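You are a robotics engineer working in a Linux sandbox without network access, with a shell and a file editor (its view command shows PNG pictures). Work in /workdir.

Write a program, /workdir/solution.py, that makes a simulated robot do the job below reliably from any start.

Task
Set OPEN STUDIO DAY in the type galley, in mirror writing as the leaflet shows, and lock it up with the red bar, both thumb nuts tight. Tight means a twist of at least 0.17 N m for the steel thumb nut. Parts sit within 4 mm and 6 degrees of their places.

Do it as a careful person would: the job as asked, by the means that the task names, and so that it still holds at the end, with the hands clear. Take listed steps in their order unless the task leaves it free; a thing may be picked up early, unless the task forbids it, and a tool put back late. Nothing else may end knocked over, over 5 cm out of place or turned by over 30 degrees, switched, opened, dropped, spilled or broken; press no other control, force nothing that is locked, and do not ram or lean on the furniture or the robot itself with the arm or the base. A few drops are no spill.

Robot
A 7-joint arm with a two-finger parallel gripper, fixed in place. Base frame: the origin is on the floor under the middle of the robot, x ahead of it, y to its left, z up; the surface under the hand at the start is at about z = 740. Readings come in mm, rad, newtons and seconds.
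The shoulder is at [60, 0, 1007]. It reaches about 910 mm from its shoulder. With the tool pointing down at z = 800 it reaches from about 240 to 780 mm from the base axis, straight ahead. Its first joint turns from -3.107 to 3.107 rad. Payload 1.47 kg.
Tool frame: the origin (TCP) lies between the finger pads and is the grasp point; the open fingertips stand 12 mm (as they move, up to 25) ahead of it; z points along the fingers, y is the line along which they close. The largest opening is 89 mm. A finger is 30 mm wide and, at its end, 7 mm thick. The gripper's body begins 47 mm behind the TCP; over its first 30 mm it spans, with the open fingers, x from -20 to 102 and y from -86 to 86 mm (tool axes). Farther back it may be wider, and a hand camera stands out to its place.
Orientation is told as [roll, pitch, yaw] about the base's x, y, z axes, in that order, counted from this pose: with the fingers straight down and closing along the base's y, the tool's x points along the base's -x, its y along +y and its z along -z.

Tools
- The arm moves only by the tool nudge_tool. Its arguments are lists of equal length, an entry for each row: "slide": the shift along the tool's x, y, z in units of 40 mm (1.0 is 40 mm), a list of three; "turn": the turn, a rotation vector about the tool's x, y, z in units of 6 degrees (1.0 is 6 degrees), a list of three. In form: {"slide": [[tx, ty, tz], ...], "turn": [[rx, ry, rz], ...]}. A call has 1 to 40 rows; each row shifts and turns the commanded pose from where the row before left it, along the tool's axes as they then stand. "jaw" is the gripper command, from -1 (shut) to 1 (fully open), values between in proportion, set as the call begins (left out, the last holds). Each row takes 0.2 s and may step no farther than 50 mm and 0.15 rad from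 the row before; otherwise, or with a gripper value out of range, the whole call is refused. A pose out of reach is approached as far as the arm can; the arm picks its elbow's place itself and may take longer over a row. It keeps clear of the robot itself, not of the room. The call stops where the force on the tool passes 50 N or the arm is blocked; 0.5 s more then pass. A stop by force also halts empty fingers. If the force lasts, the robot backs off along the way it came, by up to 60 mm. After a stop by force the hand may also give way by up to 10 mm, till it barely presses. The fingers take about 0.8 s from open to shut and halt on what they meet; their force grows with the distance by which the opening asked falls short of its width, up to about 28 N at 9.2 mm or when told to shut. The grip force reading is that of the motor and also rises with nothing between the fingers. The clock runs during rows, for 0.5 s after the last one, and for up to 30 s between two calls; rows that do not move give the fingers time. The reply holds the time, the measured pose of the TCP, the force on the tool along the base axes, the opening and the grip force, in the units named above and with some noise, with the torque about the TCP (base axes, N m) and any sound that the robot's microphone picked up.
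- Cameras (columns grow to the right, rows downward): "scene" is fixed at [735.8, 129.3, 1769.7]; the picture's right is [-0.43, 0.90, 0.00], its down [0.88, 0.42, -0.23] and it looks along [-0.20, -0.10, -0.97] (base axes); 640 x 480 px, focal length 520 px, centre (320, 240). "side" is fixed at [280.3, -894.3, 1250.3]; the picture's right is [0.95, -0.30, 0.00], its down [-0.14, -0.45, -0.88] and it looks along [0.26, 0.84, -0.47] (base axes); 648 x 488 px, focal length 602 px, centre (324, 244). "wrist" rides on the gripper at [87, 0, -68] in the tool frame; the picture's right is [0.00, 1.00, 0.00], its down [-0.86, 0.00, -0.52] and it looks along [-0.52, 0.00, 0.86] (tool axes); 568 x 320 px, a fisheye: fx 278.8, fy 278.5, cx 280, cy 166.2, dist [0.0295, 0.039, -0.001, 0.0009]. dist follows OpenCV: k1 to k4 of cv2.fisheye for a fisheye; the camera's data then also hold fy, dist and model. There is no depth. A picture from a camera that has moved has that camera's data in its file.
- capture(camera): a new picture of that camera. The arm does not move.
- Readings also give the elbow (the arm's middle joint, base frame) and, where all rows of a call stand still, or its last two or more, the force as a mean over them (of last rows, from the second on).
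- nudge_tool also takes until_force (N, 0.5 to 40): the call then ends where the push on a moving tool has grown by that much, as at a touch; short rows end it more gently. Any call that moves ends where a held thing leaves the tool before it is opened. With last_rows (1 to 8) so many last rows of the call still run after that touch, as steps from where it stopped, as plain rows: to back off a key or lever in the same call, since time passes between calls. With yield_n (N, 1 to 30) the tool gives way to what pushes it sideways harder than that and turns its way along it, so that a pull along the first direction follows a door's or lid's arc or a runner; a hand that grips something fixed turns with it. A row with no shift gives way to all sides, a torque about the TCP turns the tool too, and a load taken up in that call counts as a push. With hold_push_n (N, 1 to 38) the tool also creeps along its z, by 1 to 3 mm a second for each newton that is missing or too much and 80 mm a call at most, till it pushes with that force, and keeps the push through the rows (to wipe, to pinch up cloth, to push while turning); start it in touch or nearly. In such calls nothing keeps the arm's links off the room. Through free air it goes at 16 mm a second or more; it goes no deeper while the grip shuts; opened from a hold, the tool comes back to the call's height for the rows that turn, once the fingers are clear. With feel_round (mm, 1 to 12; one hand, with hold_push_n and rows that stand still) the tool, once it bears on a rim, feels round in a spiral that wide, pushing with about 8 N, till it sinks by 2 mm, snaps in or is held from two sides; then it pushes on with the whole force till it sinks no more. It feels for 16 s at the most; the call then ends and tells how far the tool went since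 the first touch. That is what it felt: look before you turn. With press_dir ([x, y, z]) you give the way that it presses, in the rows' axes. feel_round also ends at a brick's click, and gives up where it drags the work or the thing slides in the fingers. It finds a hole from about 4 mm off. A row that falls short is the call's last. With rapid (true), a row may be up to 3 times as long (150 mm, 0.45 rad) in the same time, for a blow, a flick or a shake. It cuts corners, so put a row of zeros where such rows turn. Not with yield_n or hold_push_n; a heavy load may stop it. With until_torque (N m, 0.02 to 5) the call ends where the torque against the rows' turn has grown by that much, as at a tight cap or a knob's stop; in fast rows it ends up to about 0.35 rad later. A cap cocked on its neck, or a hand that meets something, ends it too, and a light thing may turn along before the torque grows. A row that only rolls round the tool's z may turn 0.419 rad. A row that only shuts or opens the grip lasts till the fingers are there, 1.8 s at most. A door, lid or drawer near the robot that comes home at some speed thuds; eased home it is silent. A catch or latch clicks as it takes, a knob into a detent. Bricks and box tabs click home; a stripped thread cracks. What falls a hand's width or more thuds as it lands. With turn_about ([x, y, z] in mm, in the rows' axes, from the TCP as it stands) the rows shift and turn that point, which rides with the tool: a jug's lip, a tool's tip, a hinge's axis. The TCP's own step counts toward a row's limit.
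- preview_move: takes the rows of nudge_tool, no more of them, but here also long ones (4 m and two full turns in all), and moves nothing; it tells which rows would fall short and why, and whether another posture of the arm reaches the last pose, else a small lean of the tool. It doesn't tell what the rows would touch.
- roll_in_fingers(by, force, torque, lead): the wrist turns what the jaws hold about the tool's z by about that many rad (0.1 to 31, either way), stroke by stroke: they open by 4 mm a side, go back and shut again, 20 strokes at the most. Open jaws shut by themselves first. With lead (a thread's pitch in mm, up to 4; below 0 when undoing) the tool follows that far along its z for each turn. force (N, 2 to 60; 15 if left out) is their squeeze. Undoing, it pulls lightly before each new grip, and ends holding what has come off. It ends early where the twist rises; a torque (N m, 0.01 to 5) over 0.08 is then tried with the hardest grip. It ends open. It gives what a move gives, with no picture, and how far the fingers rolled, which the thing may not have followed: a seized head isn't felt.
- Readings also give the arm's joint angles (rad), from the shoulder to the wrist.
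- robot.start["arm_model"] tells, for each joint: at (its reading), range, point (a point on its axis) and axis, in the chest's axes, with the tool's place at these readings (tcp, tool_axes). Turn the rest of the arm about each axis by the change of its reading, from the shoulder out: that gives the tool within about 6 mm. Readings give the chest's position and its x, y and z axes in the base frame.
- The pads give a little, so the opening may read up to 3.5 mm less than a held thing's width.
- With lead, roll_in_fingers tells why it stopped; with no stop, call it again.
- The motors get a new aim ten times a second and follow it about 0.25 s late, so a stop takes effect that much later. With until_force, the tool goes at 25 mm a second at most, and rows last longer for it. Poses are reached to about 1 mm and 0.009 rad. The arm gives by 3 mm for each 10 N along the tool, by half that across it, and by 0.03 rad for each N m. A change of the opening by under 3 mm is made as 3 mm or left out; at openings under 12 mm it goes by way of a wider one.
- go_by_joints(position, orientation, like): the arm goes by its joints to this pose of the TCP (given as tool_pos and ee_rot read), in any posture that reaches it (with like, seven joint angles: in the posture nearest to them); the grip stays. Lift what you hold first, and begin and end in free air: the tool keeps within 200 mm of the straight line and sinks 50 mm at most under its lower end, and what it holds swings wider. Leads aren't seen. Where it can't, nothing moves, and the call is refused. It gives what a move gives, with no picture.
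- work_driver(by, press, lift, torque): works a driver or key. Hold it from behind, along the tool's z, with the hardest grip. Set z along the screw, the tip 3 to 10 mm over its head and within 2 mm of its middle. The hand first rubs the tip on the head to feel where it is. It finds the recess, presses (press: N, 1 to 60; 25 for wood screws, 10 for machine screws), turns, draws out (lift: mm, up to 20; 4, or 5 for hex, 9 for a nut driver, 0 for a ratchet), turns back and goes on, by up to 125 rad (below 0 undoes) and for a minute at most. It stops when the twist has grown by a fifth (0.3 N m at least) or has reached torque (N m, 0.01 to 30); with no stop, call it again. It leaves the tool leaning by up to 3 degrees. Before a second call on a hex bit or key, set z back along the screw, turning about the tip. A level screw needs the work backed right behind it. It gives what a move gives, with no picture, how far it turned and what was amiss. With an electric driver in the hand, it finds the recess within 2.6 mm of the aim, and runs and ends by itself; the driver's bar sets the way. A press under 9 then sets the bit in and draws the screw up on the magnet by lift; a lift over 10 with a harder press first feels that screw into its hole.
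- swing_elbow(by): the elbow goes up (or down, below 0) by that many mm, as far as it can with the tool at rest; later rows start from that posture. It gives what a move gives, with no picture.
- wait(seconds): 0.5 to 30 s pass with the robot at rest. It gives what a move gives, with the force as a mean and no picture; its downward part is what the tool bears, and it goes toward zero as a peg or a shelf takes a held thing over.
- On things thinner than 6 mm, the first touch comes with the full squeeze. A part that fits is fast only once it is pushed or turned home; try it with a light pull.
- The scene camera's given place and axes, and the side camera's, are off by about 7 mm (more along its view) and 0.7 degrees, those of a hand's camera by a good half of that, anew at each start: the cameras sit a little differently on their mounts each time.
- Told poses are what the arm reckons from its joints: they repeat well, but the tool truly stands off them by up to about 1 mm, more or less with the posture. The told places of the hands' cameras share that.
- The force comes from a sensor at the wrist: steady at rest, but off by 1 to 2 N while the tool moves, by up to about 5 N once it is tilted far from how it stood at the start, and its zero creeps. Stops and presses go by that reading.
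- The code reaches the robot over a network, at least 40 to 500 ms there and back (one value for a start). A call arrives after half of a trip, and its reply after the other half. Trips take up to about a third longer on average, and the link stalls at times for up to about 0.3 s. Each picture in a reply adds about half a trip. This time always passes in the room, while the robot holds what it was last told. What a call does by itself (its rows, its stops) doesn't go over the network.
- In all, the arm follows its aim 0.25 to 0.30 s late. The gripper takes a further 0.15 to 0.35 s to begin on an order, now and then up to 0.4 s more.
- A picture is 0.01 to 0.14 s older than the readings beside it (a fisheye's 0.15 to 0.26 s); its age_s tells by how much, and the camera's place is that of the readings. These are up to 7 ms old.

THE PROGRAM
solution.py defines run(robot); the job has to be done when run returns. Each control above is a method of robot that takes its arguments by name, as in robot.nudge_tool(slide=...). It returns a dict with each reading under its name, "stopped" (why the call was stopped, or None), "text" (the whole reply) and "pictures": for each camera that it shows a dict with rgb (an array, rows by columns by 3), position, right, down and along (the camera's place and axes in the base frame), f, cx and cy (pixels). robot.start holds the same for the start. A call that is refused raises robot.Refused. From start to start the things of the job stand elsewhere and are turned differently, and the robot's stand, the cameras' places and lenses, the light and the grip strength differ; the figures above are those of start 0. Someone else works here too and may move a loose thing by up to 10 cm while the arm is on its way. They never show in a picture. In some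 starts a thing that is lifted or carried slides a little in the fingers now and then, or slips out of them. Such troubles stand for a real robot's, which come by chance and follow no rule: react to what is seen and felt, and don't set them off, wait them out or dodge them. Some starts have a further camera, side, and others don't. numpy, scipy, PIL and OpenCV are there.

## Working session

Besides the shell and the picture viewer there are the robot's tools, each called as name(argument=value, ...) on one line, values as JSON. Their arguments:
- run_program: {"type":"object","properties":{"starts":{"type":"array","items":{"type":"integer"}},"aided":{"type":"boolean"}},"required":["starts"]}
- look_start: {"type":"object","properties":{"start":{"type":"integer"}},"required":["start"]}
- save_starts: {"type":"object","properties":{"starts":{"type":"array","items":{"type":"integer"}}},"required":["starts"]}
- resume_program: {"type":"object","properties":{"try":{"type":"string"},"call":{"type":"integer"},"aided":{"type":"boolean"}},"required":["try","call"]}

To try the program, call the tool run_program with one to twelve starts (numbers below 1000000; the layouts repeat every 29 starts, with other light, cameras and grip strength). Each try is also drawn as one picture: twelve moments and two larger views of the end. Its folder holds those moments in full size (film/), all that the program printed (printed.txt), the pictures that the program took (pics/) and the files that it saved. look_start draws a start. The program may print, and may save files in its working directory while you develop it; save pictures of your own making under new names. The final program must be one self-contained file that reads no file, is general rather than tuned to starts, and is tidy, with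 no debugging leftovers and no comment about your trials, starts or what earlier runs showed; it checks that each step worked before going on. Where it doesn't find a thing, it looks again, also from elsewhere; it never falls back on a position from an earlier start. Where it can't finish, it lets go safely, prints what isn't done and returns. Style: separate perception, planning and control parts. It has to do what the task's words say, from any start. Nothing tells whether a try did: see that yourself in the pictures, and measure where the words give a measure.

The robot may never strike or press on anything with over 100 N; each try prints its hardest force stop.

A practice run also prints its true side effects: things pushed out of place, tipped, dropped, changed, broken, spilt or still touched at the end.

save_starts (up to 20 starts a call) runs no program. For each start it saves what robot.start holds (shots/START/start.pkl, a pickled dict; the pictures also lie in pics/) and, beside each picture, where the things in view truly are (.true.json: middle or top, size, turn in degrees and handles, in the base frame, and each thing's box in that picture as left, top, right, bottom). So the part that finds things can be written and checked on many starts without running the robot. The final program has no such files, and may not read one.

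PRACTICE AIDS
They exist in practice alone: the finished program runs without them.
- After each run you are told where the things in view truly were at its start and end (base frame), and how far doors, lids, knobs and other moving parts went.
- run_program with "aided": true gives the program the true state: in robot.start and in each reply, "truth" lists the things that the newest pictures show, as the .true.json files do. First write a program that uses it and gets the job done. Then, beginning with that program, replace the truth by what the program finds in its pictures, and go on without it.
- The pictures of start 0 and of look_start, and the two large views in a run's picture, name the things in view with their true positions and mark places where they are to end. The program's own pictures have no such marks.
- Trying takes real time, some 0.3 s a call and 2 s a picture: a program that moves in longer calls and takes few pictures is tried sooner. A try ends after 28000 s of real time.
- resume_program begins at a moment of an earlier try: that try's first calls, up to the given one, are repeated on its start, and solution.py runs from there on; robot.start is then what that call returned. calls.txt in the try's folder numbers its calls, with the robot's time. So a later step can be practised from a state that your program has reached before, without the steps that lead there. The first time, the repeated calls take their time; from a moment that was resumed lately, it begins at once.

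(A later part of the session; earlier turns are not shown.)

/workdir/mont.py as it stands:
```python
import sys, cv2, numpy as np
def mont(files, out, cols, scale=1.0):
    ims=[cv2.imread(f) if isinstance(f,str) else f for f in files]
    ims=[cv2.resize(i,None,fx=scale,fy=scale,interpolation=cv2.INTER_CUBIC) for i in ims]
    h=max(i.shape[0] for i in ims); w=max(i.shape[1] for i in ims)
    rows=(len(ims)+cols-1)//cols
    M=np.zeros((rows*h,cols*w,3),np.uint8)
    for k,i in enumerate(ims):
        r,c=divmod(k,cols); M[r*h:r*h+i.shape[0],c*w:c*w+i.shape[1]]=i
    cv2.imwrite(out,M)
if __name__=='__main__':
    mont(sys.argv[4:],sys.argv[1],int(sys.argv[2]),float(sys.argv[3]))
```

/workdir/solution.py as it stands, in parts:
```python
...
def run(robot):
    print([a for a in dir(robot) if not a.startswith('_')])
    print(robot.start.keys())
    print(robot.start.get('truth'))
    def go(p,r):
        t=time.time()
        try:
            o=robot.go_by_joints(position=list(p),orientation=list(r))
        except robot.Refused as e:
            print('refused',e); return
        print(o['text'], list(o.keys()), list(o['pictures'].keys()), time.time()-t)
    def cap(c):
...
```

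run_program(starts=[0], aided=true)

```text
start 0: the program crashed; ended at 4 s after 4 calls; force stops 0; side effects: none; picture: runs/004_start0/film.png
truly, at the start (base frame, mm): type galley middle [624.0, -93.0, 753.0], turned -87.0 degrees; wood letter o sort middle [532.0, 168.0, 761.0], turned -152.0 degrees; wood letter p sort middle [720.0, 186.0, 761.0], turned 125.0 degrees; wood letter e sort middle [662.0, 75.0, 761.0], turned -60.0 degrees; wood letter n sort middle [570.0, 106.0, 761.0], turned -66.0 degrees; narrow spacing quad middle [463.0, -169.0, 748.0], turned -86.0 degrees; wood reglet middle [451.0, 163.0, 757.0], turned -90.0 degrees; wood letter s sort middle [537.0, 296.0, 761.0], turned 113.0 degrees; wood letter t sort middle [475.0, 36.0, 756.0], turned 108.0 degrees; wood letter u sort middle [604.0, 159.0, 761.0], turned -92.0 degrees; wood letter d sort middle [680.0, 295.0, 761.0], turned -86.0 degrees; wood letter i sort middle [712.0, -425.0, 761.0], turned -6.0 degrees; wood letter o sort middle [731.0, -261.0, 761.0], turned -61.0 degrees; wood reglet middle [545.0, -335.0, 757.0], turned -90.0 degrees; wood letter d sort middle [703.0, -363.0, 761.0], turned -88.0 degrees; wood letter a sort middle [604.0, 227.0, 761.0], turned -93.0 degrees
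truly, at the end (base frame, mm): type galley middle [624.0, -93.0, 753.0], turned -87.0 degrees; wood letter o sort middle [532.0, 168.0, 761.0], turned -152.0 degrees; wood letter p sort middle [720.0, 186.0, 761.0], turned 125.0 degrees; wood letter e sort middle [662.0, 75.0, 761.0], turned -60.0 degrees; wood letter n sort middle [570.0, 106.0, 761.0], turned -66.0 degrees; narrow spacing quad middle [463.0, -169.0, 748.0], turned -86.0 degrees; wood reglet middle [451.0, 163.0, 757.0], turned -90.0 degrees; wood letter s sort middle [537.0, 296.0, 761.0], turned 113.0 degrees; wood letter t sort middle [475.0, 36.0, 756.0], turned 108.0 degrees; wood letter u sort middle [604.0, 159.0, 761.0], turned -92.0 degrees; wood letter d sort middle [680.0, 295.0, 761.0], turned -86.0 degrees; wood letter i sort middle [712.0, -425.0, 761.0], turned -6.0 degrees; wood letter o sort middle [731.0, -261.0, 761.0], turned -61.0 degrees; wood reglet middle [545.0, -335.0, 757.0], turned -90.0 degrees; wood letter d sort middle [703.0, -363.0, 761.0], turned -88.0 degrees; wood letter a sort middle [604.0, 227.0, 761.0], turned -93.0 degrees
7.0, 296.0, 761.0], 'size': [28.0, 40.0, 23.0], 'yaw': 113.0, 'tilt': 0, 'foot_top_z': [749.0, 772.0]}, {'name': 'wood letter t sort', 'centre': [475.0, 36.0, 756.0], 'size': [26.0, 40.0, 23.0], 'yaw': 108.0, 'tilt': 27, 'foot_top_z': [740.0, 772.0]}, {'name': 'wood letter u sort', 'centre': [604.0, 159.0, 761.0], 'size': [29.0, 40.0, 23.0], 'yaw': -92.0, 'tilt': 0, 'foot_top_z': [749.0, 772.0]}, {'name': 'wood letter d sort', 'centre': [680.0, 295.0, 761.0], 'size': [30.0, 40.0, 23.0], 'yaw': -86.0, 'tilt': 0, 'foot_top_z': [749.0, 772.0]}, {'name': 'wood letter i sort', 'centre': [712.0, -425.0, 761.0], 'size': [14.0, 40.0, 23.0], 'yaw':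 -6.0, 'tilt': 0, 'foot_top_z': [749.0, 772.0]}, {'name': 'wood letter o sort', 'centre': [731.0, -261.0, 761.0], 'size': [32.0, 40.0, 23.0], 'yaw': -61.0, 'tilt': 0, 'foot_top_z': [749.0, 772.0]}, {'name': 'wood reglet', 'centre': [545.0, -335.0, 757.0], 'size': [158.0, 13.0, 16.0], 'yaw': -90.0, 'tilt': 0, 'foot_top_z': [749.0, 765.0]}, {'name': 'wood letter d sort', 'centre': [703.0, -363.0, 761.0], 'size': [30.0, 40.0, 23.0], 'yaw': -88.0, 'tilt': 0, 'foot_top_z': [749.0, 772.0]}, {'name': 'wood letter a sort', 'centre': [604.0, 227.0, 761.0], 'size': [34.0, 40.0, 23.0], 'yaw': -93.0, 'tilt': 0, 'foot_top_z': [749.0, 772.0]}], 'pictures': {}}
clock: 3.5
tool_pos: [720.5, 60.3, 930.4]
ee_rot: [-0.004, -0.347, -0.004]
force: [-0.2, 0.1, 0.0]
wrist_torque: [-0.02, -0.03, -0.01]
gripper_width: 88.7
grip_force: 0.2
joint angles: [2.48, -0.695, -2.15, 1.613, -0.826, 0.878, -2.56]
elbow: [252.0, -93.9, 1214.2]
chest position: [0.1, -0.0, 1007.0]
chest axes: [[1.0, 0.0001, 0.0], [-0.0001, 1.0, 0.0], [0.0, 0.0, 1.0]] ['stopped', 'text', 'clock', 'tool_pos', 'ee_rot', 'force', 'wrist_torque', 'gripper_width', 'grip_force', 'joint angles', 'elbow', 'chest position', 'chest axes', 'truth', 'pictures'] [] 1.1692066192626953
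Traceback (most recent call last):
  File "solution.py", line 25, in run
    go([720,y,930],[0,-0.35,0]); cap('wrist')
                                 ~~~^^^^^^^^^
  File "solution.py", line 19, in cap
    o=robot.capture(camera=c); print('cap',time.time()-t, o['clock'], o.get('truth') and len(str(o['truth'])))
                                                          ~^^^^^^^^^
KeyError: 'clock'
```

```bash
cd /workdir; cut -c1-700 runs/004_start0/printed.txt | head -60; ls -R runs/004_start0; cat runs/004_start0/calls.txt; sed -i "s/o\['clock'\], o.get('truth') and len(str(o\['truth'\]))/list(o.keys())/; s/print(o\['text'\], list(o.keys()), list(o\['pictures'\].keys()), time.time()-t)/print(o['clock'],o['tool_pos'],o['ee_rot'],o['joint angles'],o['stopped'],time.time()-t)/; s/    print(robot.start.get('truth'))//" solution.py
```

```text
['Refused', 'start']
dict_keys(['stopped', 'text', 'clock', 'tool_pos', 'ee_rot', 'force', 'wrist_torque', 'gripper_width', 'grip_force', 'joint angles', 'elbow', 'chest position', 'chest axes', 'truth', 'pictures', 'arm_model'])
[{'name': 'type galley', 'centre': [624.0, -93.0, 753.0], 'size': [220.0, 189.0, 26.0], 'yaw': -87.0, 'tilt': 0, 'foot_top_z': [740.0, 766.0]}, {'name': 'wood letter o sort', 'centre': [532.0, 168.0, 761.0], 'size': [32.0, 40.0, 23.0], 'yaw': -152.0, 'tilt': 0, 'foot_top_z': [749.0, 772.0]}, {'name': 'wood letter p sort', 'centre': [720.0, 186.0, 761.0], 'size': [27.0, 40.0, 23.0], 'yaw': 125.0, 'tilt': 0, 'foot_top_z': [749.0, 772.0]}, {'name': 'wood letter e sort', 'centre': [662.0, 75.0, 761.0], 'size': [24.0, 40.0, 23.0], 'yaw': -60.0, 'tilt': 0, 'foot_top_z': [749.0, 772.0]}, {'name': 'wood letter n sort', 'centre': [570.0, 106.0, 761.0], 'size': [33.0, 40.0, 23.0], 'yaw': -66.0, 'tilt'
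clock: 0.9
tool_pos: [460.2, -17.0, 1080.4]
ee_rot: [0.0, 0.001, 0.002]
force: [0.5, 0.0, -0.2]
wrist_torque: [0.01, 0.08, -0.01]
gripper_width: 88.7
grip_force: 0.1
joint angles: [1.405, -0.721, -1.007, 1.95, -0.593, 1.621, -2.644]
elbow: [75.0, -176.9, 1244.8]
joints allow a turn about the tool's z of: [6.109, -0.873]
chest position: [0.1, -0.0, 1007.0]
chest axes: [[1.0, 0.0, 0.0], [0.0, 1.0, 0.0], [0.0, 0.0, 1.0]] ['stopped', 'text', 'clock', 'tool_pos', 'ee_rot', 'force', 'wrist_torque', 'gripper_width', 'grip_force', 'joint angles', 'elbow', "joints allow a turn about the tool's z of", 'chest position', 'chest axes', 'truth', 'pictures'] [] 0.48470377922058105
{'stopped': None, 'text': 'would fall short: row 1 (row 1: the arm is stretched; short by 561.0 mm and 0.0 rad; no clear posture reaches the last pose from here)', 'would fall short': 'row 1 (row 1: the arm is stretched; short by 561.0 mm and 0.0 rad; no clear posture reaches the last pose from here)', 'truth': [{'name': 'type galley', 'centre': [624.0, -93.0, 753.0], 'size': [220.0, 189.0, 26.0], 'yaw': -87.0, 'tilt': 0, 'foot_top_z': [740.0, 766.0]}, {'name': 'wood letter o sort', 'centre': [532.0, 168.0, 761.0], 'size': [32.0, 40.0, 23.0], 'yaw': -152.0, 'tilt': 0, 'foot_top_z': [749.0, 772.0]}, {'name': 'wood letter p sort', 'centre': [720.0, 186.0, 761.0], 'size': [27.0, 40.0, 23.0], 'y
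clock: 3.5
tool_pos: [720.5, 60.3, 930.4]
ee_rot: [-0.004, -0.347, -0.004]
force: [-0.2, 0.1, 0.0]
wrist_torque: [-0.02, -0.03, -0.01]
gripper_width: 88.7
grip_force: 0.2
joint angles: [2.48, -0.695, -2.15, 1.613, -0.826, 0.878, -2.56]
elbow: [252.0, -93.9, 1214.2]
chest position: [0.1, -0.0, 1007.0]
chest axes: [[1.0, 0.0001, 0.0], [-0.0001, 1.0, 0.0], [0.0, 0.0, 1.0]] ['stopped', 'text', 'clock', 'tool_pos', 'ee_rot', 'force', 'wrist_torque', 'gripper_width', 'grip_force', 'joint angles', 'elbow', 'chest position', 'chest axes', 'truth', 'pictures'] [] 1.1692066192626953
Traceback (most recent call last):
  File "solution.py", line 25, in run
    go([720,y,930],[0,-0.35,0]); cap('wrist')
                                 ~~~^^^^^^^^^
  File "solution.py", line 19, in cap
    o=robot.capture(camera=c); print('cap',time.time()-t, o['clock'], o.get('truth') and len(str(o['truth'])))
                                                          ~^^^^^^^^^
KeyError: 'clock'
runs/004_start0:
calls.txt
film
film.png
pics
printed.txt
solution.py

runs/004_start0/film:
00_0s.png
01_0s.png
02_0s.png
03_0s.png
04_0s.png
05_0s.png
06_4s.png
07_4s.png
08_4s.png
09_4s.png
10_4s.png
11_4s.png

runs/004_start0/pics:
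000_scene.json
000_scene.png
000_side.json
000_side.png
000_wrist.json
000_wrist.png
004_wrist.json
004_wrist.png
1 0.9 s nudge_tool
2 1.2 s preview_move
3 3.5 s go_by_joints
4 3.8 s capture
```

run_program(starts=[0])

```text
start 0: the program ran to its end; ended at 38 s after 35 calls; force stops 0; side effects: none; picture: runs/005_start0/film.png
truly, at the start (base frame, mm): type galley middle [624.0, -93.0, 753.0], turned -87.0 degrees; wood letter o sort middle [532.0, 168.0, 761.0], turned -152.0 degrees; wood letter p sort middle [720.0, 186.0, 761.0], turned 125.0 degrees; wood letter e sort middle [662.0, 75.0, 761.0], turned -60.0 degrees; wood letter n sort middle [570.0, 106.0, 761.0], turned -66.0 degrees; narrow spacing quad middle [463.0, -169.0, 748.0], turned -86.0 degrees; wood reglet middle [451.0, 163.0, 757.0], turned -90.0 degrees; wood letter s sort middle [537.0, 296.0, 761.0], turned 113.0 degrees; wood letter t sort middle [475.0, 36.0, 756.0], turned 108.0 degrees; wood letter u sort middle [604.0, 159.0, 761.0], turned -92.0 degrees; wood letter d sort middle [680.0, 295.0, 761.0], turned -86.0 degrees; wood letter i sort middle [712.0, -425.0, 761.0], turned -6.0 degrees; wood letter o sort middle [731.0, -261.0, 761.0], turned -61.0 degrees; wood reglet middle [545.0, -335.0, 757.0], turned -90.0 degrees; wood letter d sort middle [703.0, -363.0, 761.0], turned -88.0 degrees; wood letter a sort middle [604.0, 227.0, 761.0], turned -93.0 degrees
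truly, at the end (base frame, mm): type galley middle [624.0, -93.0, 753.0], turned -87.0 degrees; wood letter o sort middle [532.0, 168.0, 761.0], turned -152.0 degrees; wood letter p sort middle [720.0, 186.0, 761.0], turned 125.0 degrees; wood letter e sort middle [662.0, 75.0, 761.0], turned -60.0 degrees; wood letter n sort middle [570.0, 106.0, 761.0], turned -66.0 degrees; narrow spacing quad middle [463.0, -169.0, 748.0], turned -86.0 degrees; wood reglet middle [451.0, 163.0, 757.0], turned -90.0 degrees; wood letter s sort middle [537.0, 296.0, 761.0], turned 113.0 degrees; wood letter t sort middle [475.0, 36.0, 756.0], turned 108.0 degrees; wood letter u sort middle [604.0, 159.0, 761.0], turned -92.0 degrees; wood letter d sort middle [680.0, 295.0, 761.0], turned -86.0 degrees; wood letter i sort middle [712.0, -425.0, 761.0], turned -6.0 degrees; wood letter o sort middle [731.0, -261.0, 761.0], turned -61.0 degrees; wood reglet middle [545.0, -335.0, 757.0], turned -90.0 degrees; wood letter d sort middle [703.0, -363.0, 761.0], turned -88.0 degrees; wood letter a sort middle [604.0, 227.0, 761.0], turned -93.0 degrees
56170654 ['stopped', 'text', 'taken', 'pictures']
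8.7 [720.3, -29.5, 850.0] [0.0, -0.349, -0.002] [2.278, -0.892, -2.1, 1.674, -1.063, 0.791, -2.576] None 0.795149564743042
cap 0.6589343547821045 ['stopped', 'text', 'taken', 'pictures']
10.5 [719.5, -119.7, 930.9] [0.002, -0.351, -0.002] [2.1, -0.859, -1.958, 1.566, -0.929, 0.948, -2.827] None 0.8525063991546631
cap 0.7360553741455078 ['stopped', 'text', 'taken', 'pictures']
12.1 [720.6, -119.3, 849.9] [0.0, -0.351, 0.0] [2.122, -0.981, -2.032, 1.614, -1.091, 0.838, -2.74] None 0.8174397945404053
cap 0.6697418689727783 ['stopped', 'text', 'taken', 'pictures']
14.6 [720.4, -208.9, 929.7] [0.0, -0.351, -0.002] [2.026, -0.97, -1.922, 1.426, -0.967, 1.023, -2.988] None 1.2464520931243896
cap 0.8481452465057373 ['stopped', 'text', 'taken', 'pictures']
16.2 [720.8, -208.7, 850.4] [0.0, -0.353, -0.002] [2.028, -1.084, -1.983, 1.487, -1.101, 0.908, -2.923] None 0.7761228084564209
cap 0.728046178817749 ['stopped', 'text', 'taken', 'pictures']
18.2 [560.0, -91.7, 899.7] [-0.004, -0.009, 0.003] [1.765, -0.764, -1.691, 1.95, -0.827, 1.213, -2.763] None 0.8710982799530029
cap 0.6688721179962158 ['stopped', 'text', 'taken', 'pictures']
20.0 [629.6, -91.7, 848.8] [0.002, 0.004, -0.002] [2.086, -0.929, -1.925, 1.676, -0.92, 1.229, -2.758] None 0.7998161315917969
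cap 0.6406848430633545 ['stopped', 'text', 'taken', 'pictures']
23.1 [560.3, -92.9, 900.1] [0.0, 0.539, -0.004] [2.361, -0.976, -2.021, 1.237, -0.712, 1.934, -2.864] None 1.4952261447906494
cap 0.7338907718658447 ['stopped', 'text', 'taken', 'pictures']
24.9 [519.4, -92.6, 829.5] [-0.001, 0.541, -0.002] [2.175, -1.016, -1.958, 1.559, -0.782, 1.756, -2.773] None 0.8730294704437256
cap 0.6287710666656494 ['stopped', 'text', 'taken', 'pictures']
27.1 [559.8, 160.5, 900.4] [0.0, 0.541, -0.003] [2.759, -1.096, -1.895, 1.157, -0.658, 1.913, -2.416] None 1.1153357028961182
cap 0.7035007476806641 ['stopped', 'text', 'taken', 'pictures']
29.4 [579.9, 199.6, 830.4] [-0.002, 0.0, 0.0] [2.541, -0.949, -1.89, 1.782, -0.983, 1.192, -2.18] None 1.0005626678466797
cap 0.714719295501709 ['stopped', 'text', 'taken', 'pictures']
refused it found no way there; nothing moved
cap 0.576890230178833 ['stopped', 'text', 'taken', 'pictures']
37.2 [600.4, -400.3, 830.1] [0.004, -0.002, 0.0] [2.089, -0.99, -2.412, 1.147, -0.63, 1.223, 2.789] None 3.3144989013671875
cap 0.7287492752075195 ['stopped', 'text', 'taken', 'pictures']
cap 0.5288591384887695 ['stopped', 'text', 'taken', 'pictures']
```

```bash
cd /workdir; ls runs/005_start0/pics; python3 mont.py v/a.png 2 1.7 $(ls runs/005_start0/pics/*wrist.png | sed -n 2,9p);  python3 mont.py v/b.png 2 1.7 $(ls runs/005_start0/pics/*wrist.png | sed -n 10,17p); python3 mont.py v/c.png 3 1 shots/{20,21,22,23,24,25,26,27,28}/pics/000_scene.png
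```

```text
000_scene.json
000_scene.png
000_side.json
000_side.png
000_wrist.json
000_wrist.png
004_wrist.json
004_wrist.png
007_wrist.json
007_wrist.png
009_wrist.json
009_wrist.png
011_wrist.json
011_wrist.png
014_wrist.json
014_wrist.png
016_wrist.json
016_wrist.png
018_wrist.json
018_wrist.png
021_wrist.json
021_wrist.png
023_wrist.json
023_wrist.png
025_wrist.json
025_wrist.png
028_wrist.json
028_wrist.png
030_wrist.json
030_wrist.png
032_wrist.json
032_wrist.png
035_wrist.json
035_wrist.png
037_wrist.json
037_wrist.png
040_wrist.json
040_wrist.png
041_scene.json
041_scene.png
```

View /workdir/v/a.png

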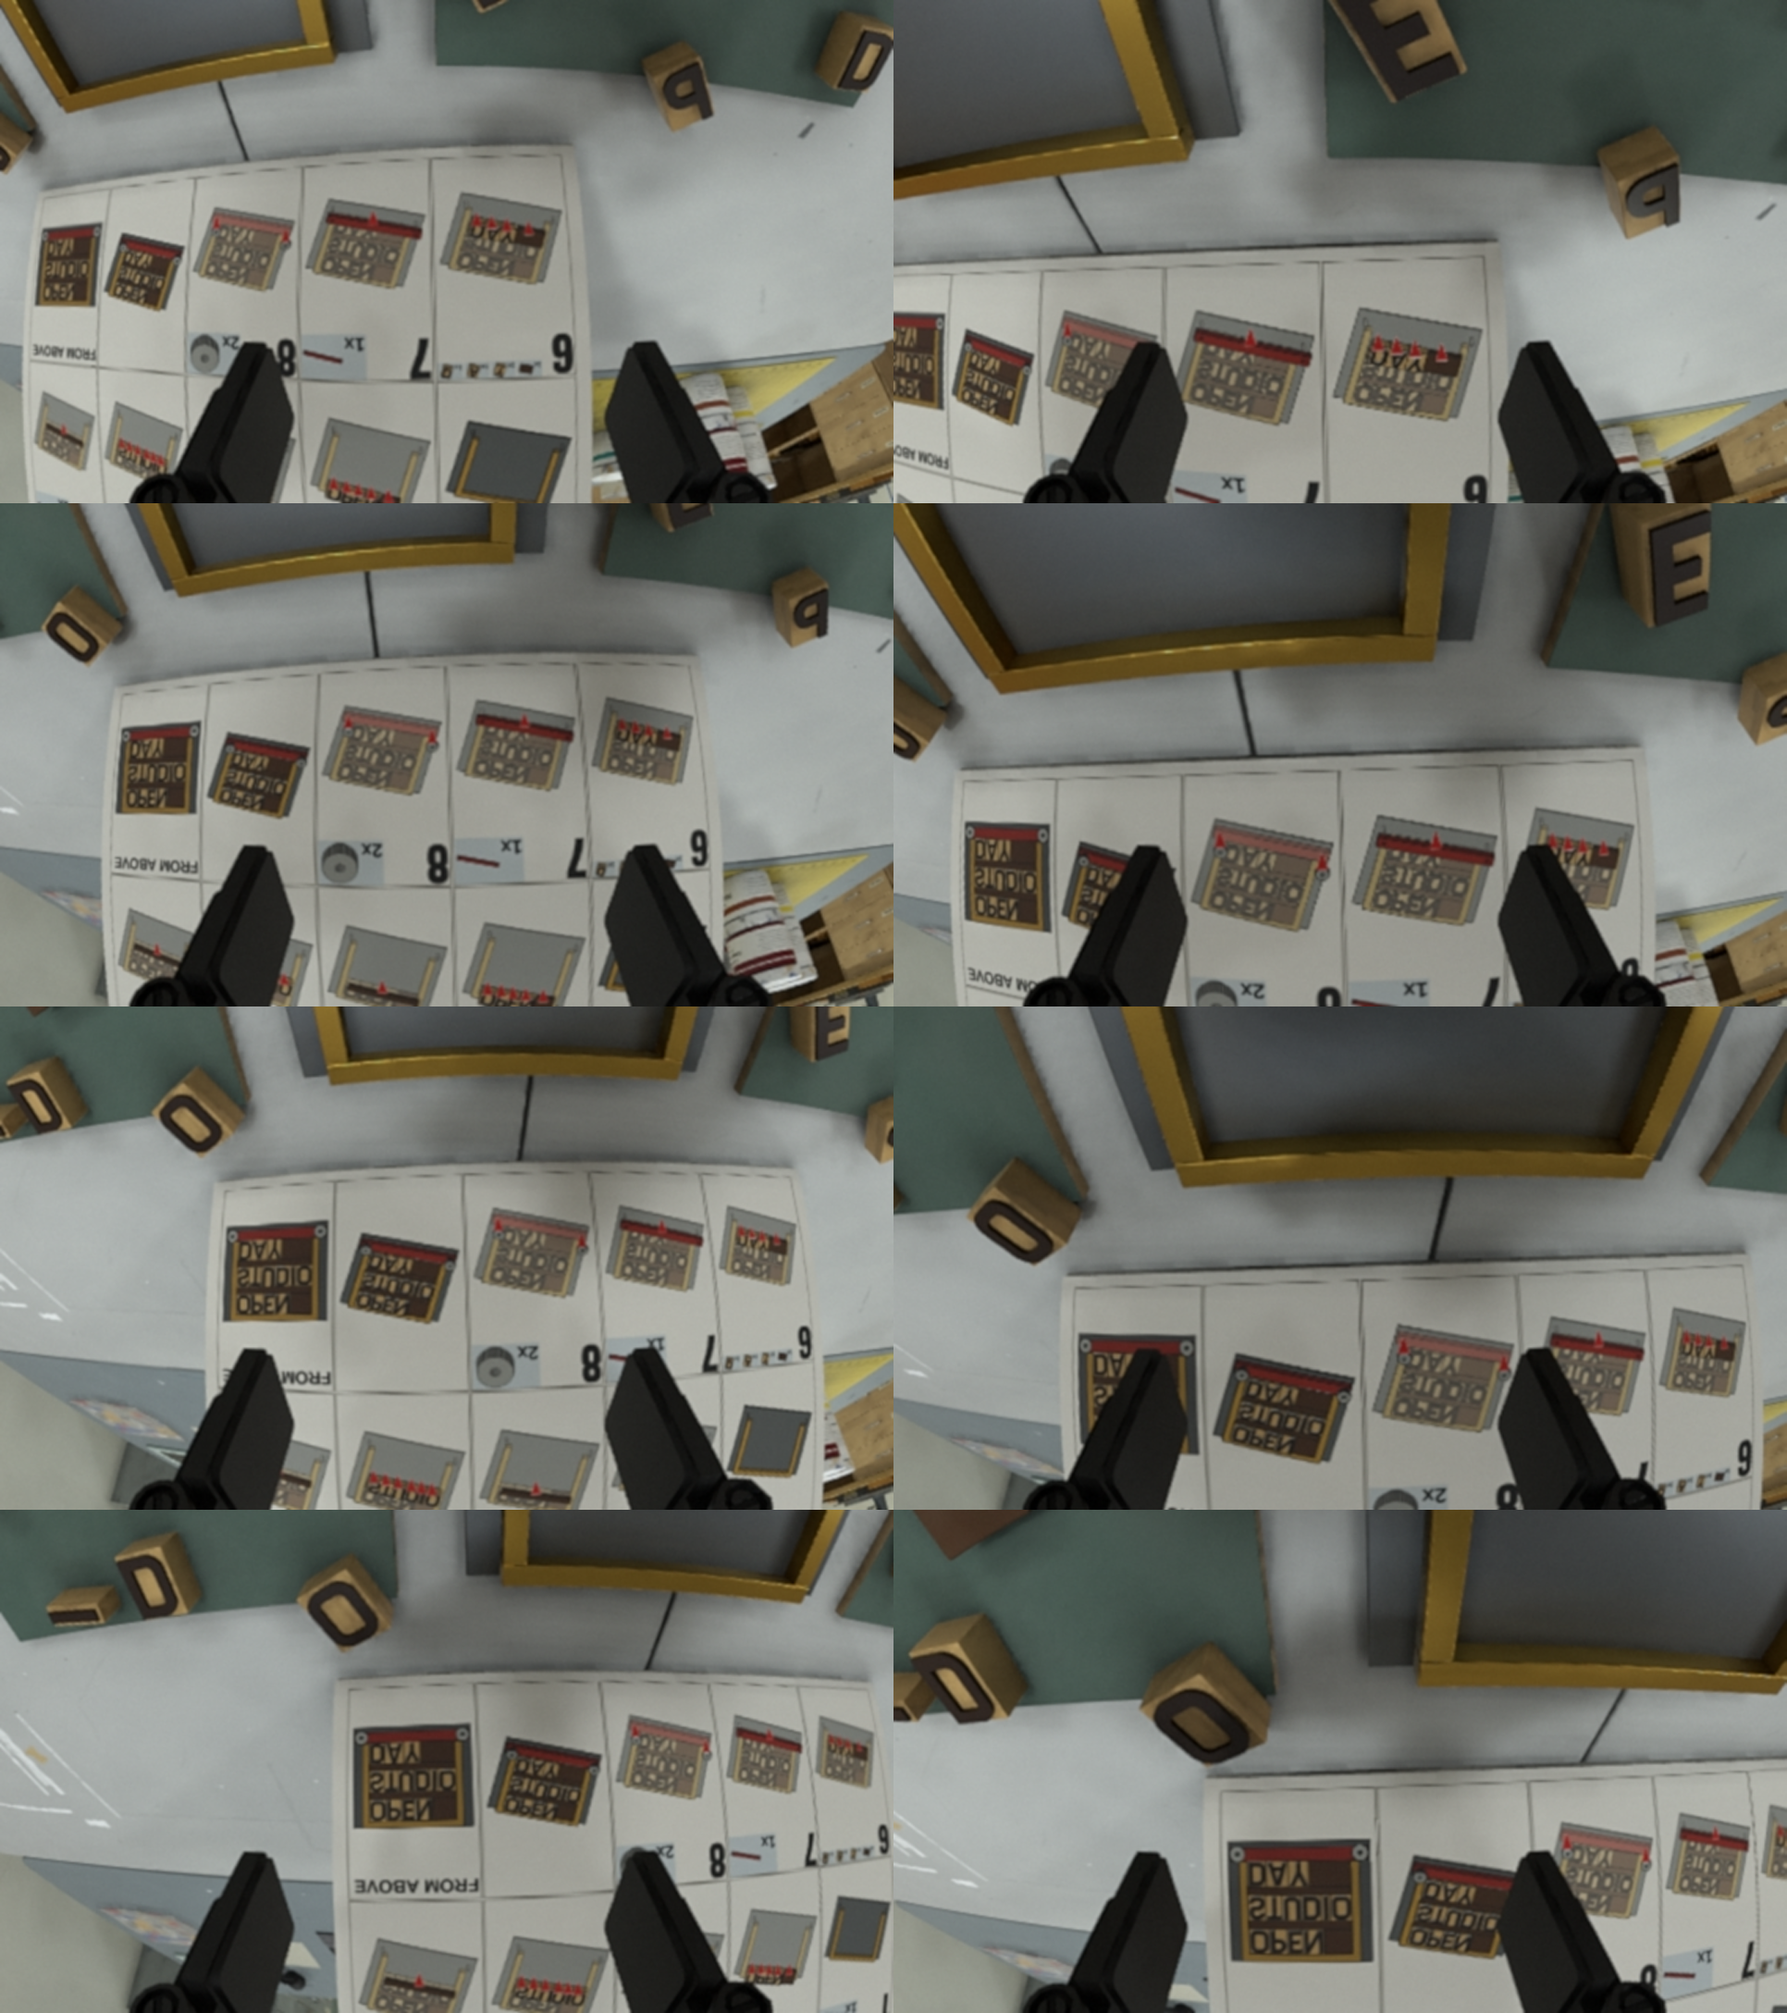

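View /workdir/v/b.png

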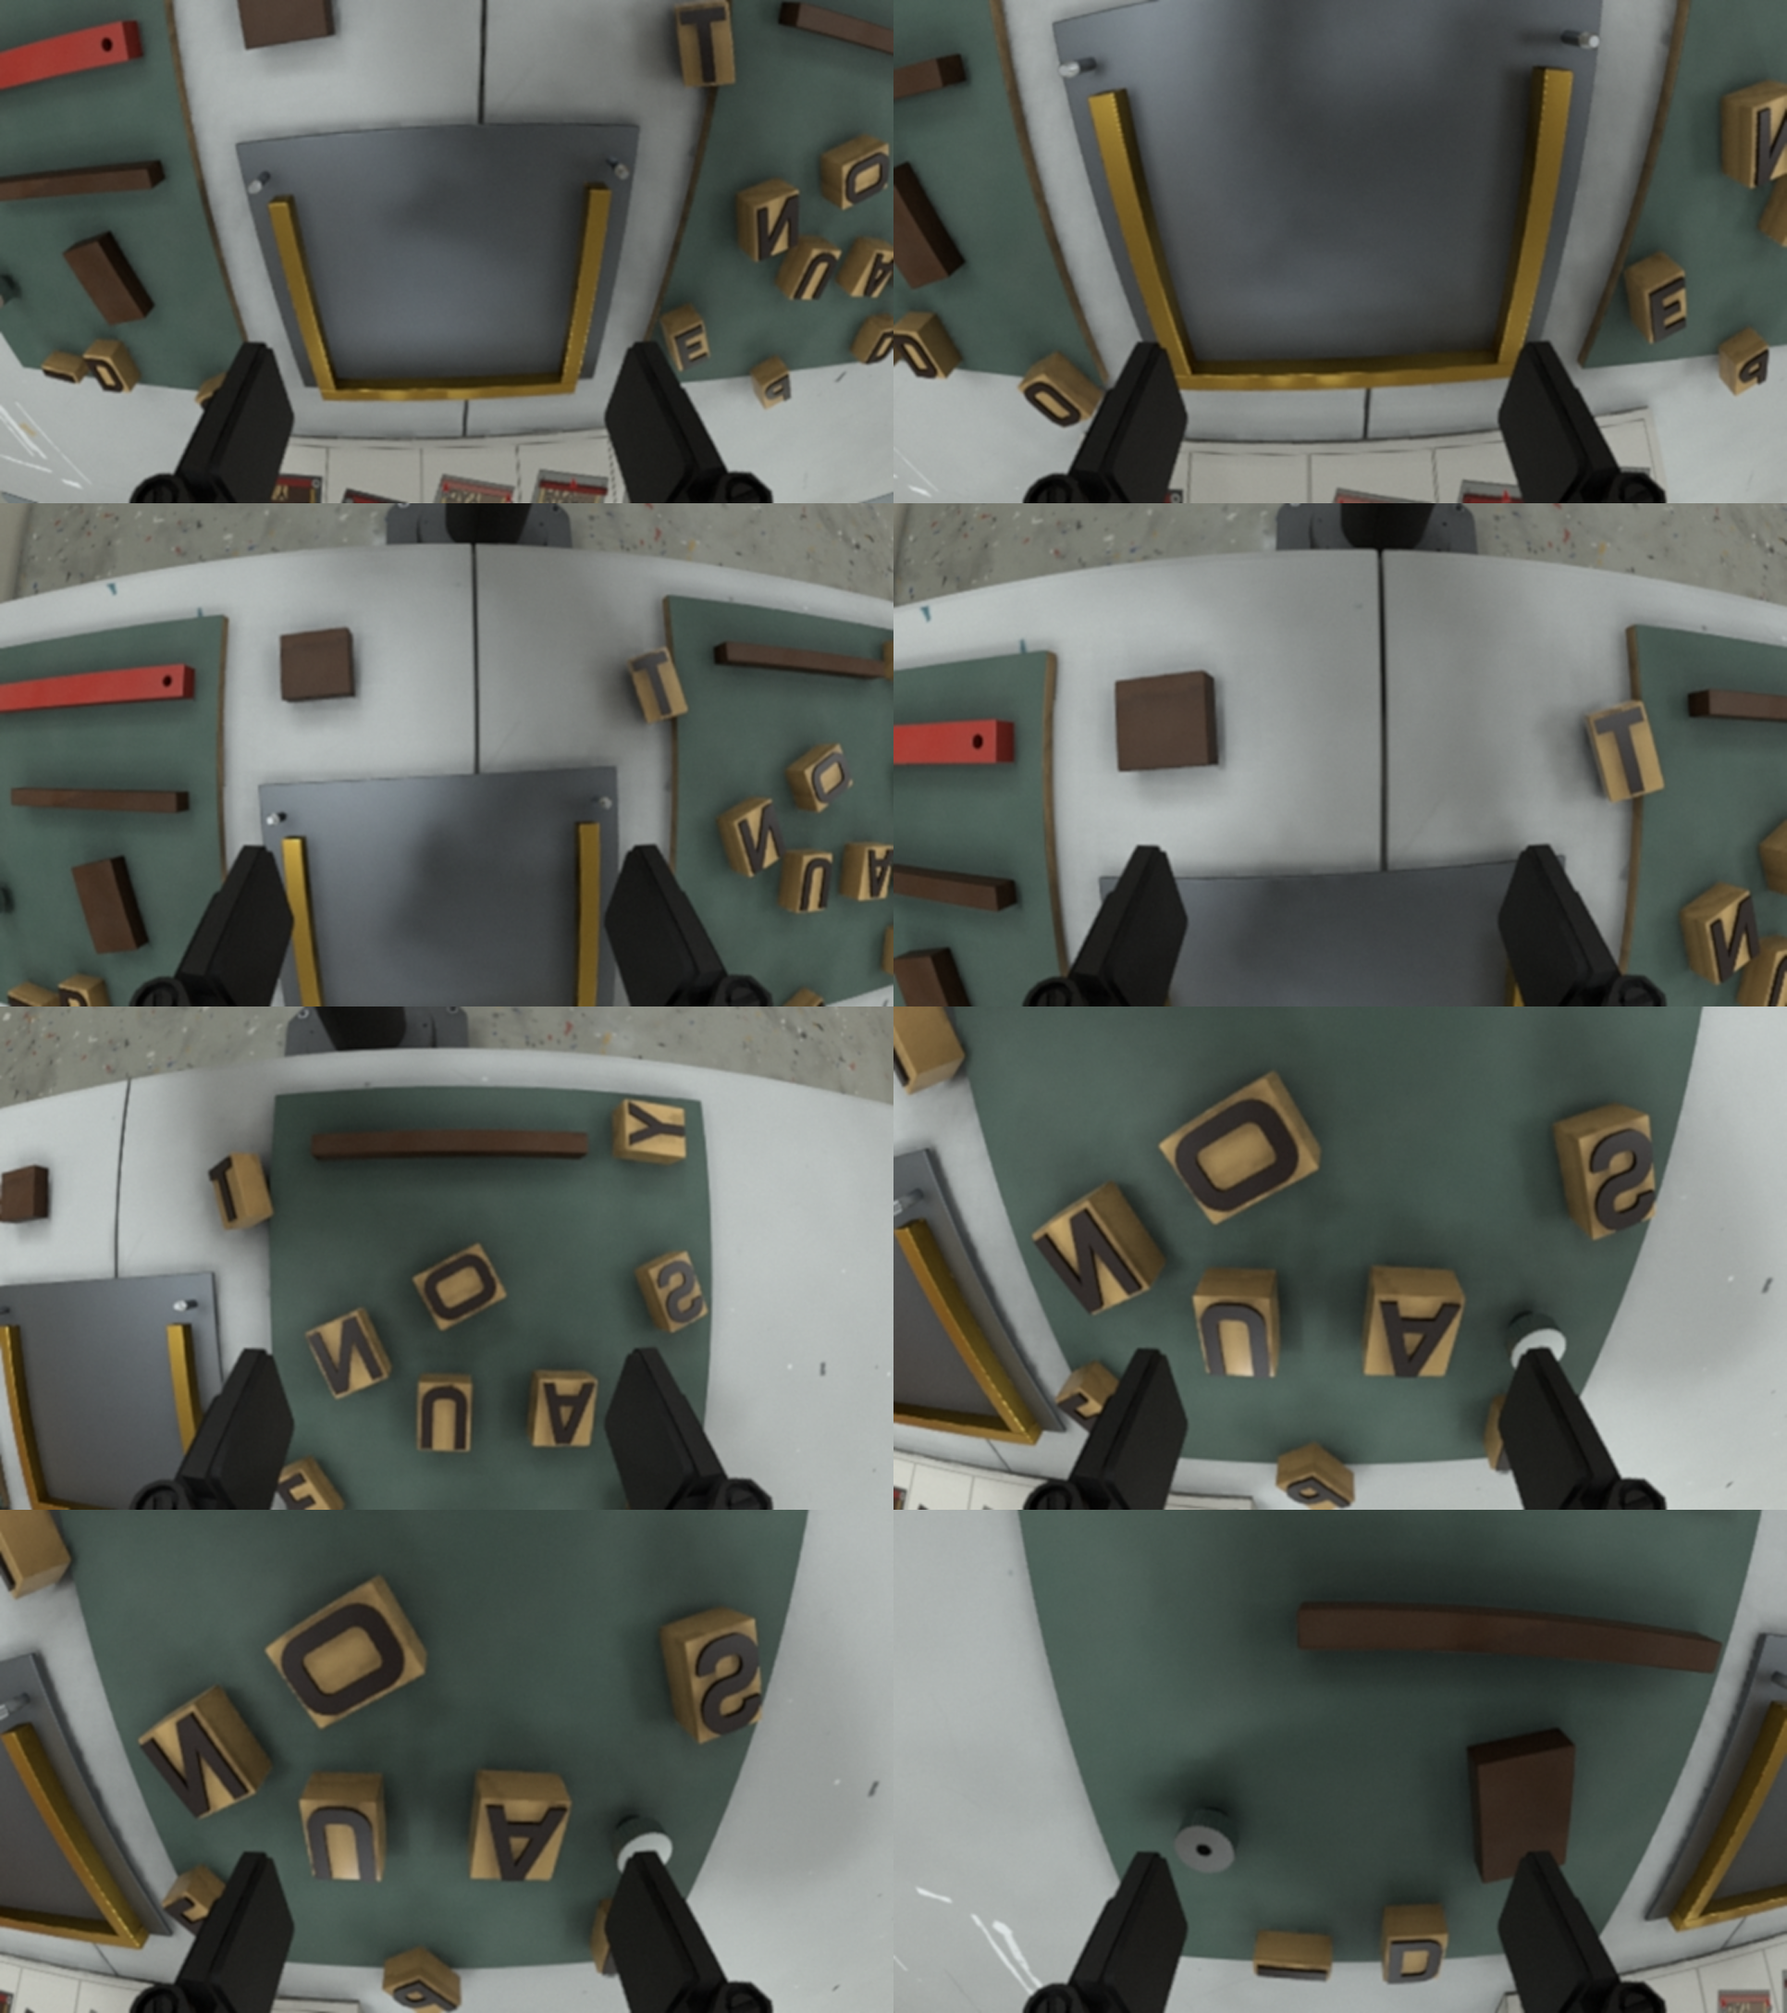

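View /workdir/v/c.png

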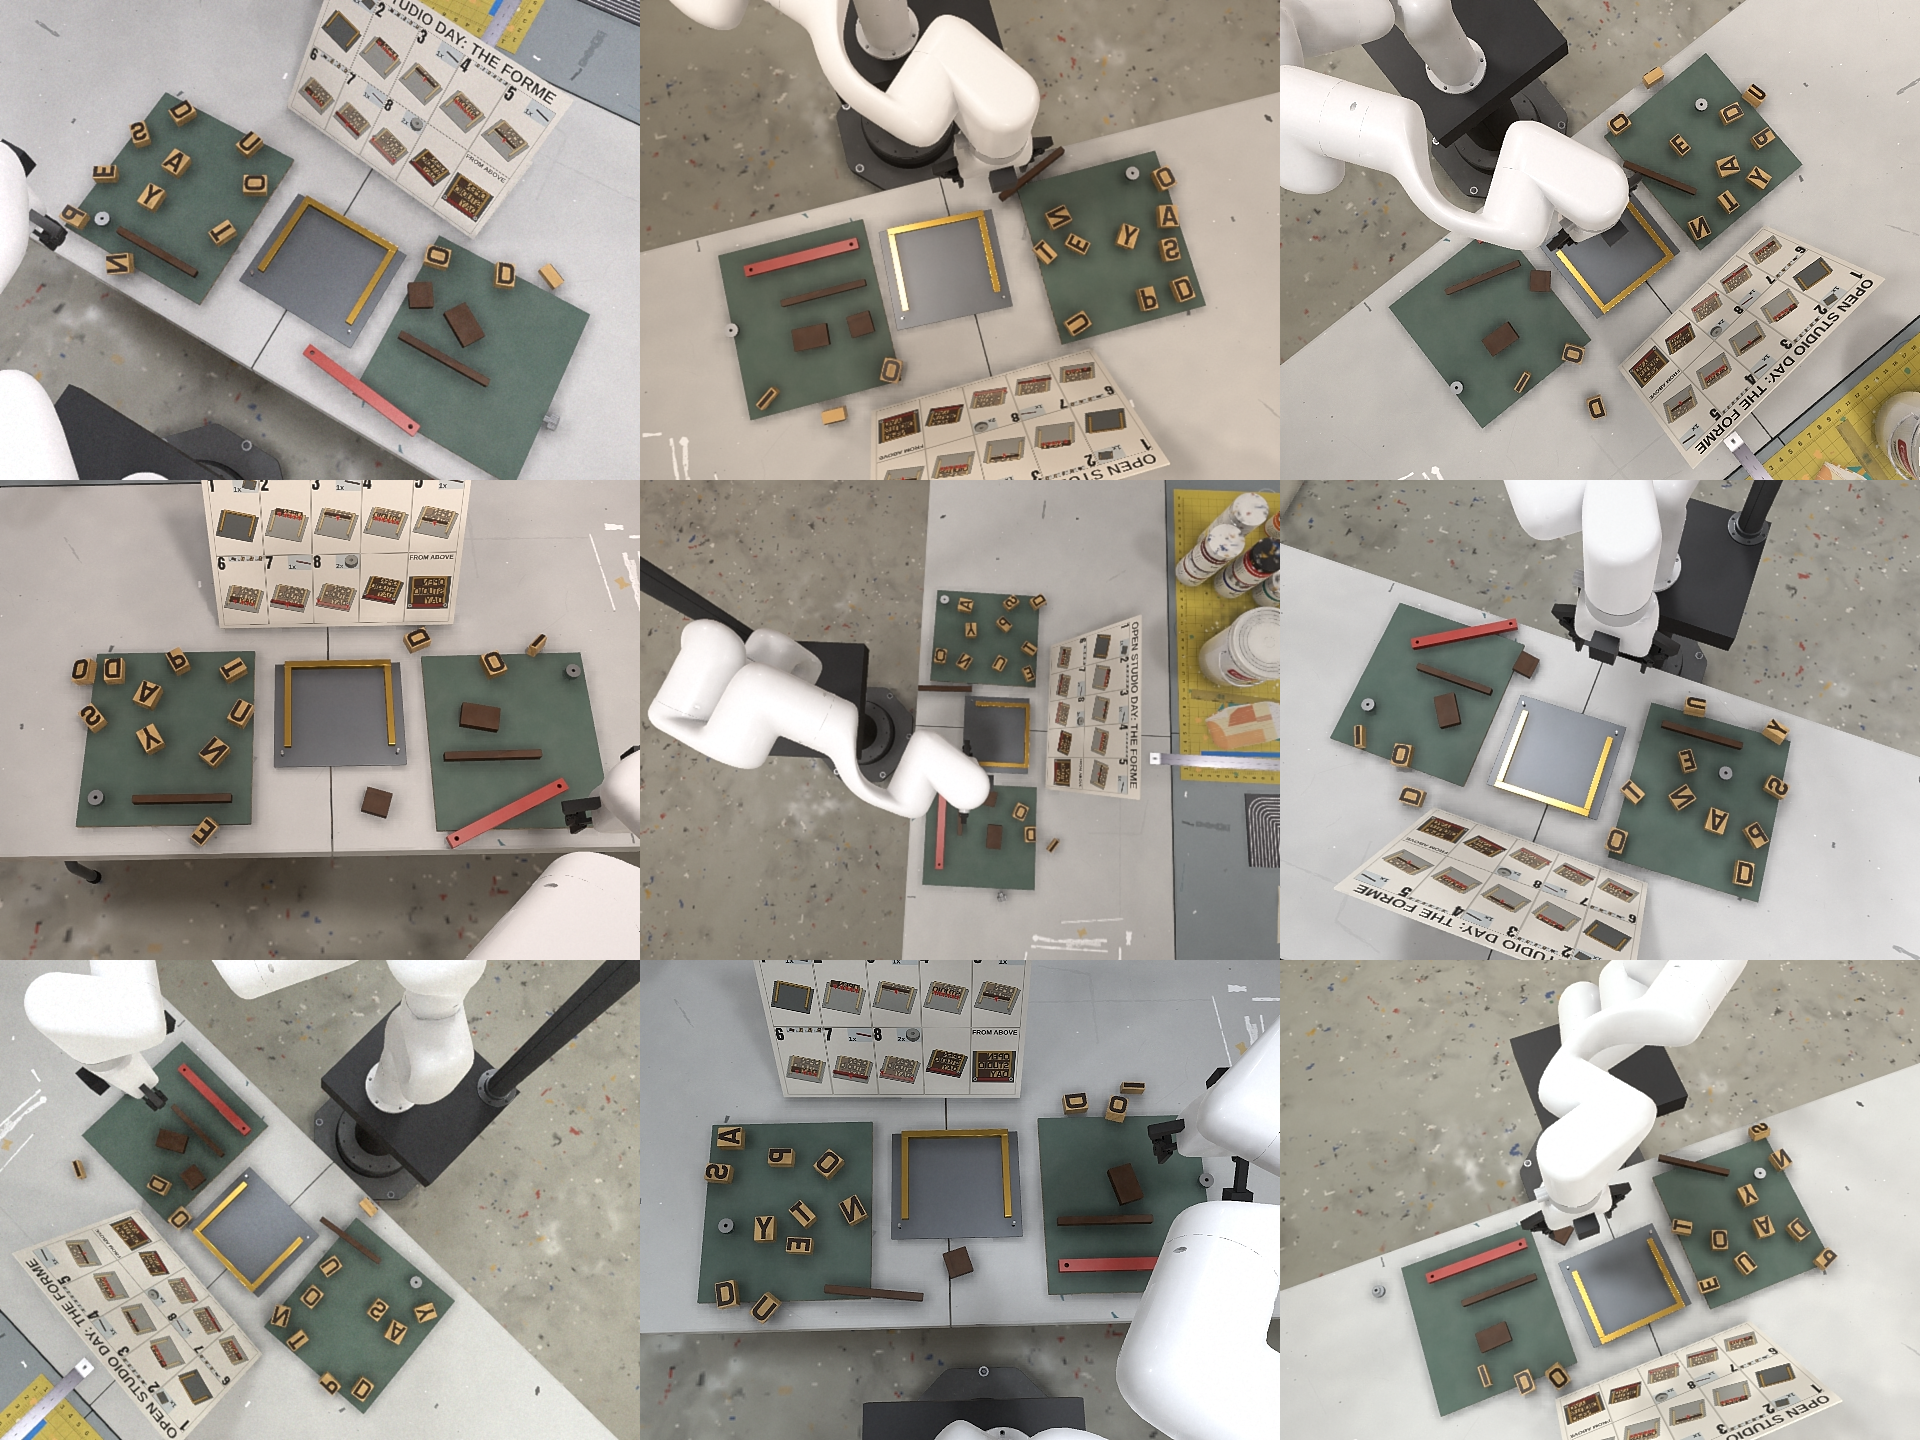

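```bash
cd /workdir; python3 - <<'E'
import json,glob,pickle,numpy as np,cv2
for s in range(32):
    seen={}
    for c in ['scene','wrist','side']:
        try: d=json.load(open(f'shots/{s}/pics/000_{c}.true.json'))
        except: continue
        for t in d['things']:
            seen[(t['name'],tuple(t.get('centre',[])))]=t
    out=[]
    for k in sorted(seen):
        t=seen[k]; r=np.hypot(t['centre'][0]-60,t['centre'][1]); n=t['name'].replace('wood ','').replace('letter ','').replace(' sort','')
        if t['tilt']>35 or r>720 or r<330 or (s>=20 and 'galley' in n): out.append(f"{n} {t['centre']} r{r:.0f} yaw{t['yaw']} tilt{t['tilt']}")
    print(s,len(seen),'; '.join(out))
im=cv2.imread('runs/005_start0/film.png'); print(im.shape)
cv2.imwrite('v/a.png',im[im.shape[0]//2:])
E
```

```text
0 16 d [703.0, -363.0, 761.0] r738 yaw-88.0 tilt0; i [712.0, -425.0, 761.0] r778 yaw-6.0 tilt0
1 16 i [658.0, -514.0, 761.0] r789 yaw75.0 tilt0
2 16 i [869.0, 178.0, 752.0] r828 yaw-104.0 tilt0
3 16 d [739.0, -353.0, 752.0] r765 yaw114.0 tilt0; i [736.0, -412.0, 752.0] r792 yaw-86.0 tilt0
4 16 p [691.0, 424.0, 759.0] r760 yaw-86.0 tilt25
5 16 d [778.0, 470.0, 761.0] r858 yaw44.0 tilt0; i [826.0, -282.0, 752.0] r816 yaw136.0 tilt0; p [745.0, 379.0, 761.0] r783 yaw-95.0 tilt0; s [676.0, 469.0, 761.0] r774 yaw15.0 tilt0
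6 16 d [713.0, -363.0, 761.0] r747 yaw43.0 tilt0; i [771.0, -407.0, 752.0] r819 yaw-24.0 tilt0; o [742.0, -287.0, 758.0] r740 yaw145.0 tilt17; u [700.0, 349.0, 758.0] r729 yaw105.0 tilt24
7 16 i [725.0, -419.0, 761.0] r786 yaw19.0 tilt0
8 16 d [703.0, -412.0, 761.0] r764 yaw-71.0 tilt0; d [734.0, 268.0, 761.0] r725 yaw148.0 tilt0; i [703.0, -511.0, 761.0] r821 yaw73.0 tilt0
9 16 d [139.0, 718.0, 761.0] r722 yaw130.0 tilt0
10 16 d [712.0, 311.0, 761.0] r722 yaw36.0 tilt0; i [768.0, -387.0, 752.0] r807 yaw-97.0 tilt0
11 16 d [692.0, 363.0, 761.0] r729 yaw126.0 tilt0; d [833.0, -304.0, 752.0] r831 yaw60.0 tilt0; i [764.0, -412.0, 761.0] r816 yaw157.0 tilt0
12 16 
13 16 i [661.0, -427.0, 752.0] r737 yaw100.0 tilt0; reglet [345.0, 85.0, 757.0] r297 yaw-78.0 tilt0
14 16 o [338.0, 94.0, 758.0] r293 yaw-116.0 tilt17
15 16 i [749.0, -369.0, 757.0] r782 yaw59.0 tilt17
16 16 d [735.0, 284.0, 758.0] r732 yaw-135.0 tilt16; d [762.0, -289.0, 752.0] r759 yaw19.0 tilt0; i [751.0, -472.0, 747.0] r837 yaw-73.0 tilt90; o [700.0, -343.0, 761.0] r726 yaw-179.0 tilt0
17 16 i [661.0, -465.0, 752.0] r760 yaw21.0 tilt0; reglet [311.0, 67.0, 748.0] r260 yaw88.0 tilt0
18 16 d [694.0, -343.0, 761.0] r721 yaw-87.0 tilt0; i [733.0, -411.0, 761.0] r789 yaw-166.0 tilt0; o [734.0, -273.0, 761.0] r727 yaw17.0 tilt0
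19 16 narrow spacing quad [355.0, -115.0, 748.0] r317 yaw97.0 tilt0; i [756.0, -342.0, 752.0] r775 yaw-128.0 tilt0; reglet [361.0, 88.0, 746.0] r314 yaw3.0 tilt90
20 16 type galley [535.0, -41.0, 753.0] r477 yaw-92.0 tilt0; i [714.0, -383.0, 747.0] r758 yaw-40.0 tilt90
21 16 type galley [557.0, -7.0, 753.0] r497 yaw87.0 tilt0; d [705.0, 408.0, 761.0] r763 yaw-85.0 tilt0; d [764.0, -263.0, 755.0] r752 yaw-1.0 tilt90; i [704.0, -372.0, 761.0] r744 yaw-145.0 tilt0; p [705.0, 340.0, 761.0] r729 yaw-92.0 tilt0
22 16 type galley [564.0, 10.0, 753.0] r504 yaw-90.0 tilt0; d [794.0, -210.0, 752.0] r763 yaw69.0 tilt0; s [341.0, 304.0, 754.0] r414 yaw180.0 tilt91
23 16 type galley [615.0, -40.0, 753.0] r556 yaw-90.0 tilt0; d [694.0, 346.0, 761.0] r722 yaw-86.0 tilt0; i [733.0, -390.0, 757.0] r778 yaw-130.0 tilt19; o [696.0, 401.0, 756.0] r752 yaw-93.0 tilt19
24 16 type galley [565.0, -40.0, 753.0] r507 yaw-90.0 tilt0; i [732.0, -342.0, 752.0] r754 yaw-37.0 tilt0; reglet [411.0, 88.0, 746.0] r362 yaw-179.0 tilt90
25 16 type galley [517.0, -40.0, 753.0] r459 yaw-88.0 tilt0
26 16 type galley [515.0, 10.0, 753.0] r455 yaw-90.0 tilt0; e [300.0, 152.0, 752.0] r284 yaw33.0 tilt90; i [690.0, -360.0, 752.0] r726 yaw-24.0 tilt0
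27 16 narrow spacing quad [381.0, 62.0, 748.0] r327 yaw-162.0 tilt0; type galley [518.0, 62.0, 753.0] r462 yaw-90.0 tilt0
28 16 type galley [521.0, -90.0, 753.0] r470 yaw-87.0 tilt0; reglet [335.0, 149.0, 757.0] r313 yaw-124.0 tilt0
29 16 type galley [624.0, -93.0, 753.0] r572 yaw-87.0 tilt0; d [703.0, -363.0, 761.0] r738 yaw-88.0 tilt0; i [712.0, -425.0, 761.0] r778 yaw-6.0 tilt0
30 16 type galley [484.0, -160.0, 753.0] r453 yaw2.0 tilt0; i [658.0, -514.0, 761.0] r789 yaw75.0 tilt0
31 16 type galley [488.0, 209.0, 753.0] r476 yaw46.0 tilt0; i [869.0, 178.0, 752.0] r828 yaw-104.0 tilt0
(1000, 1280, 3)
```

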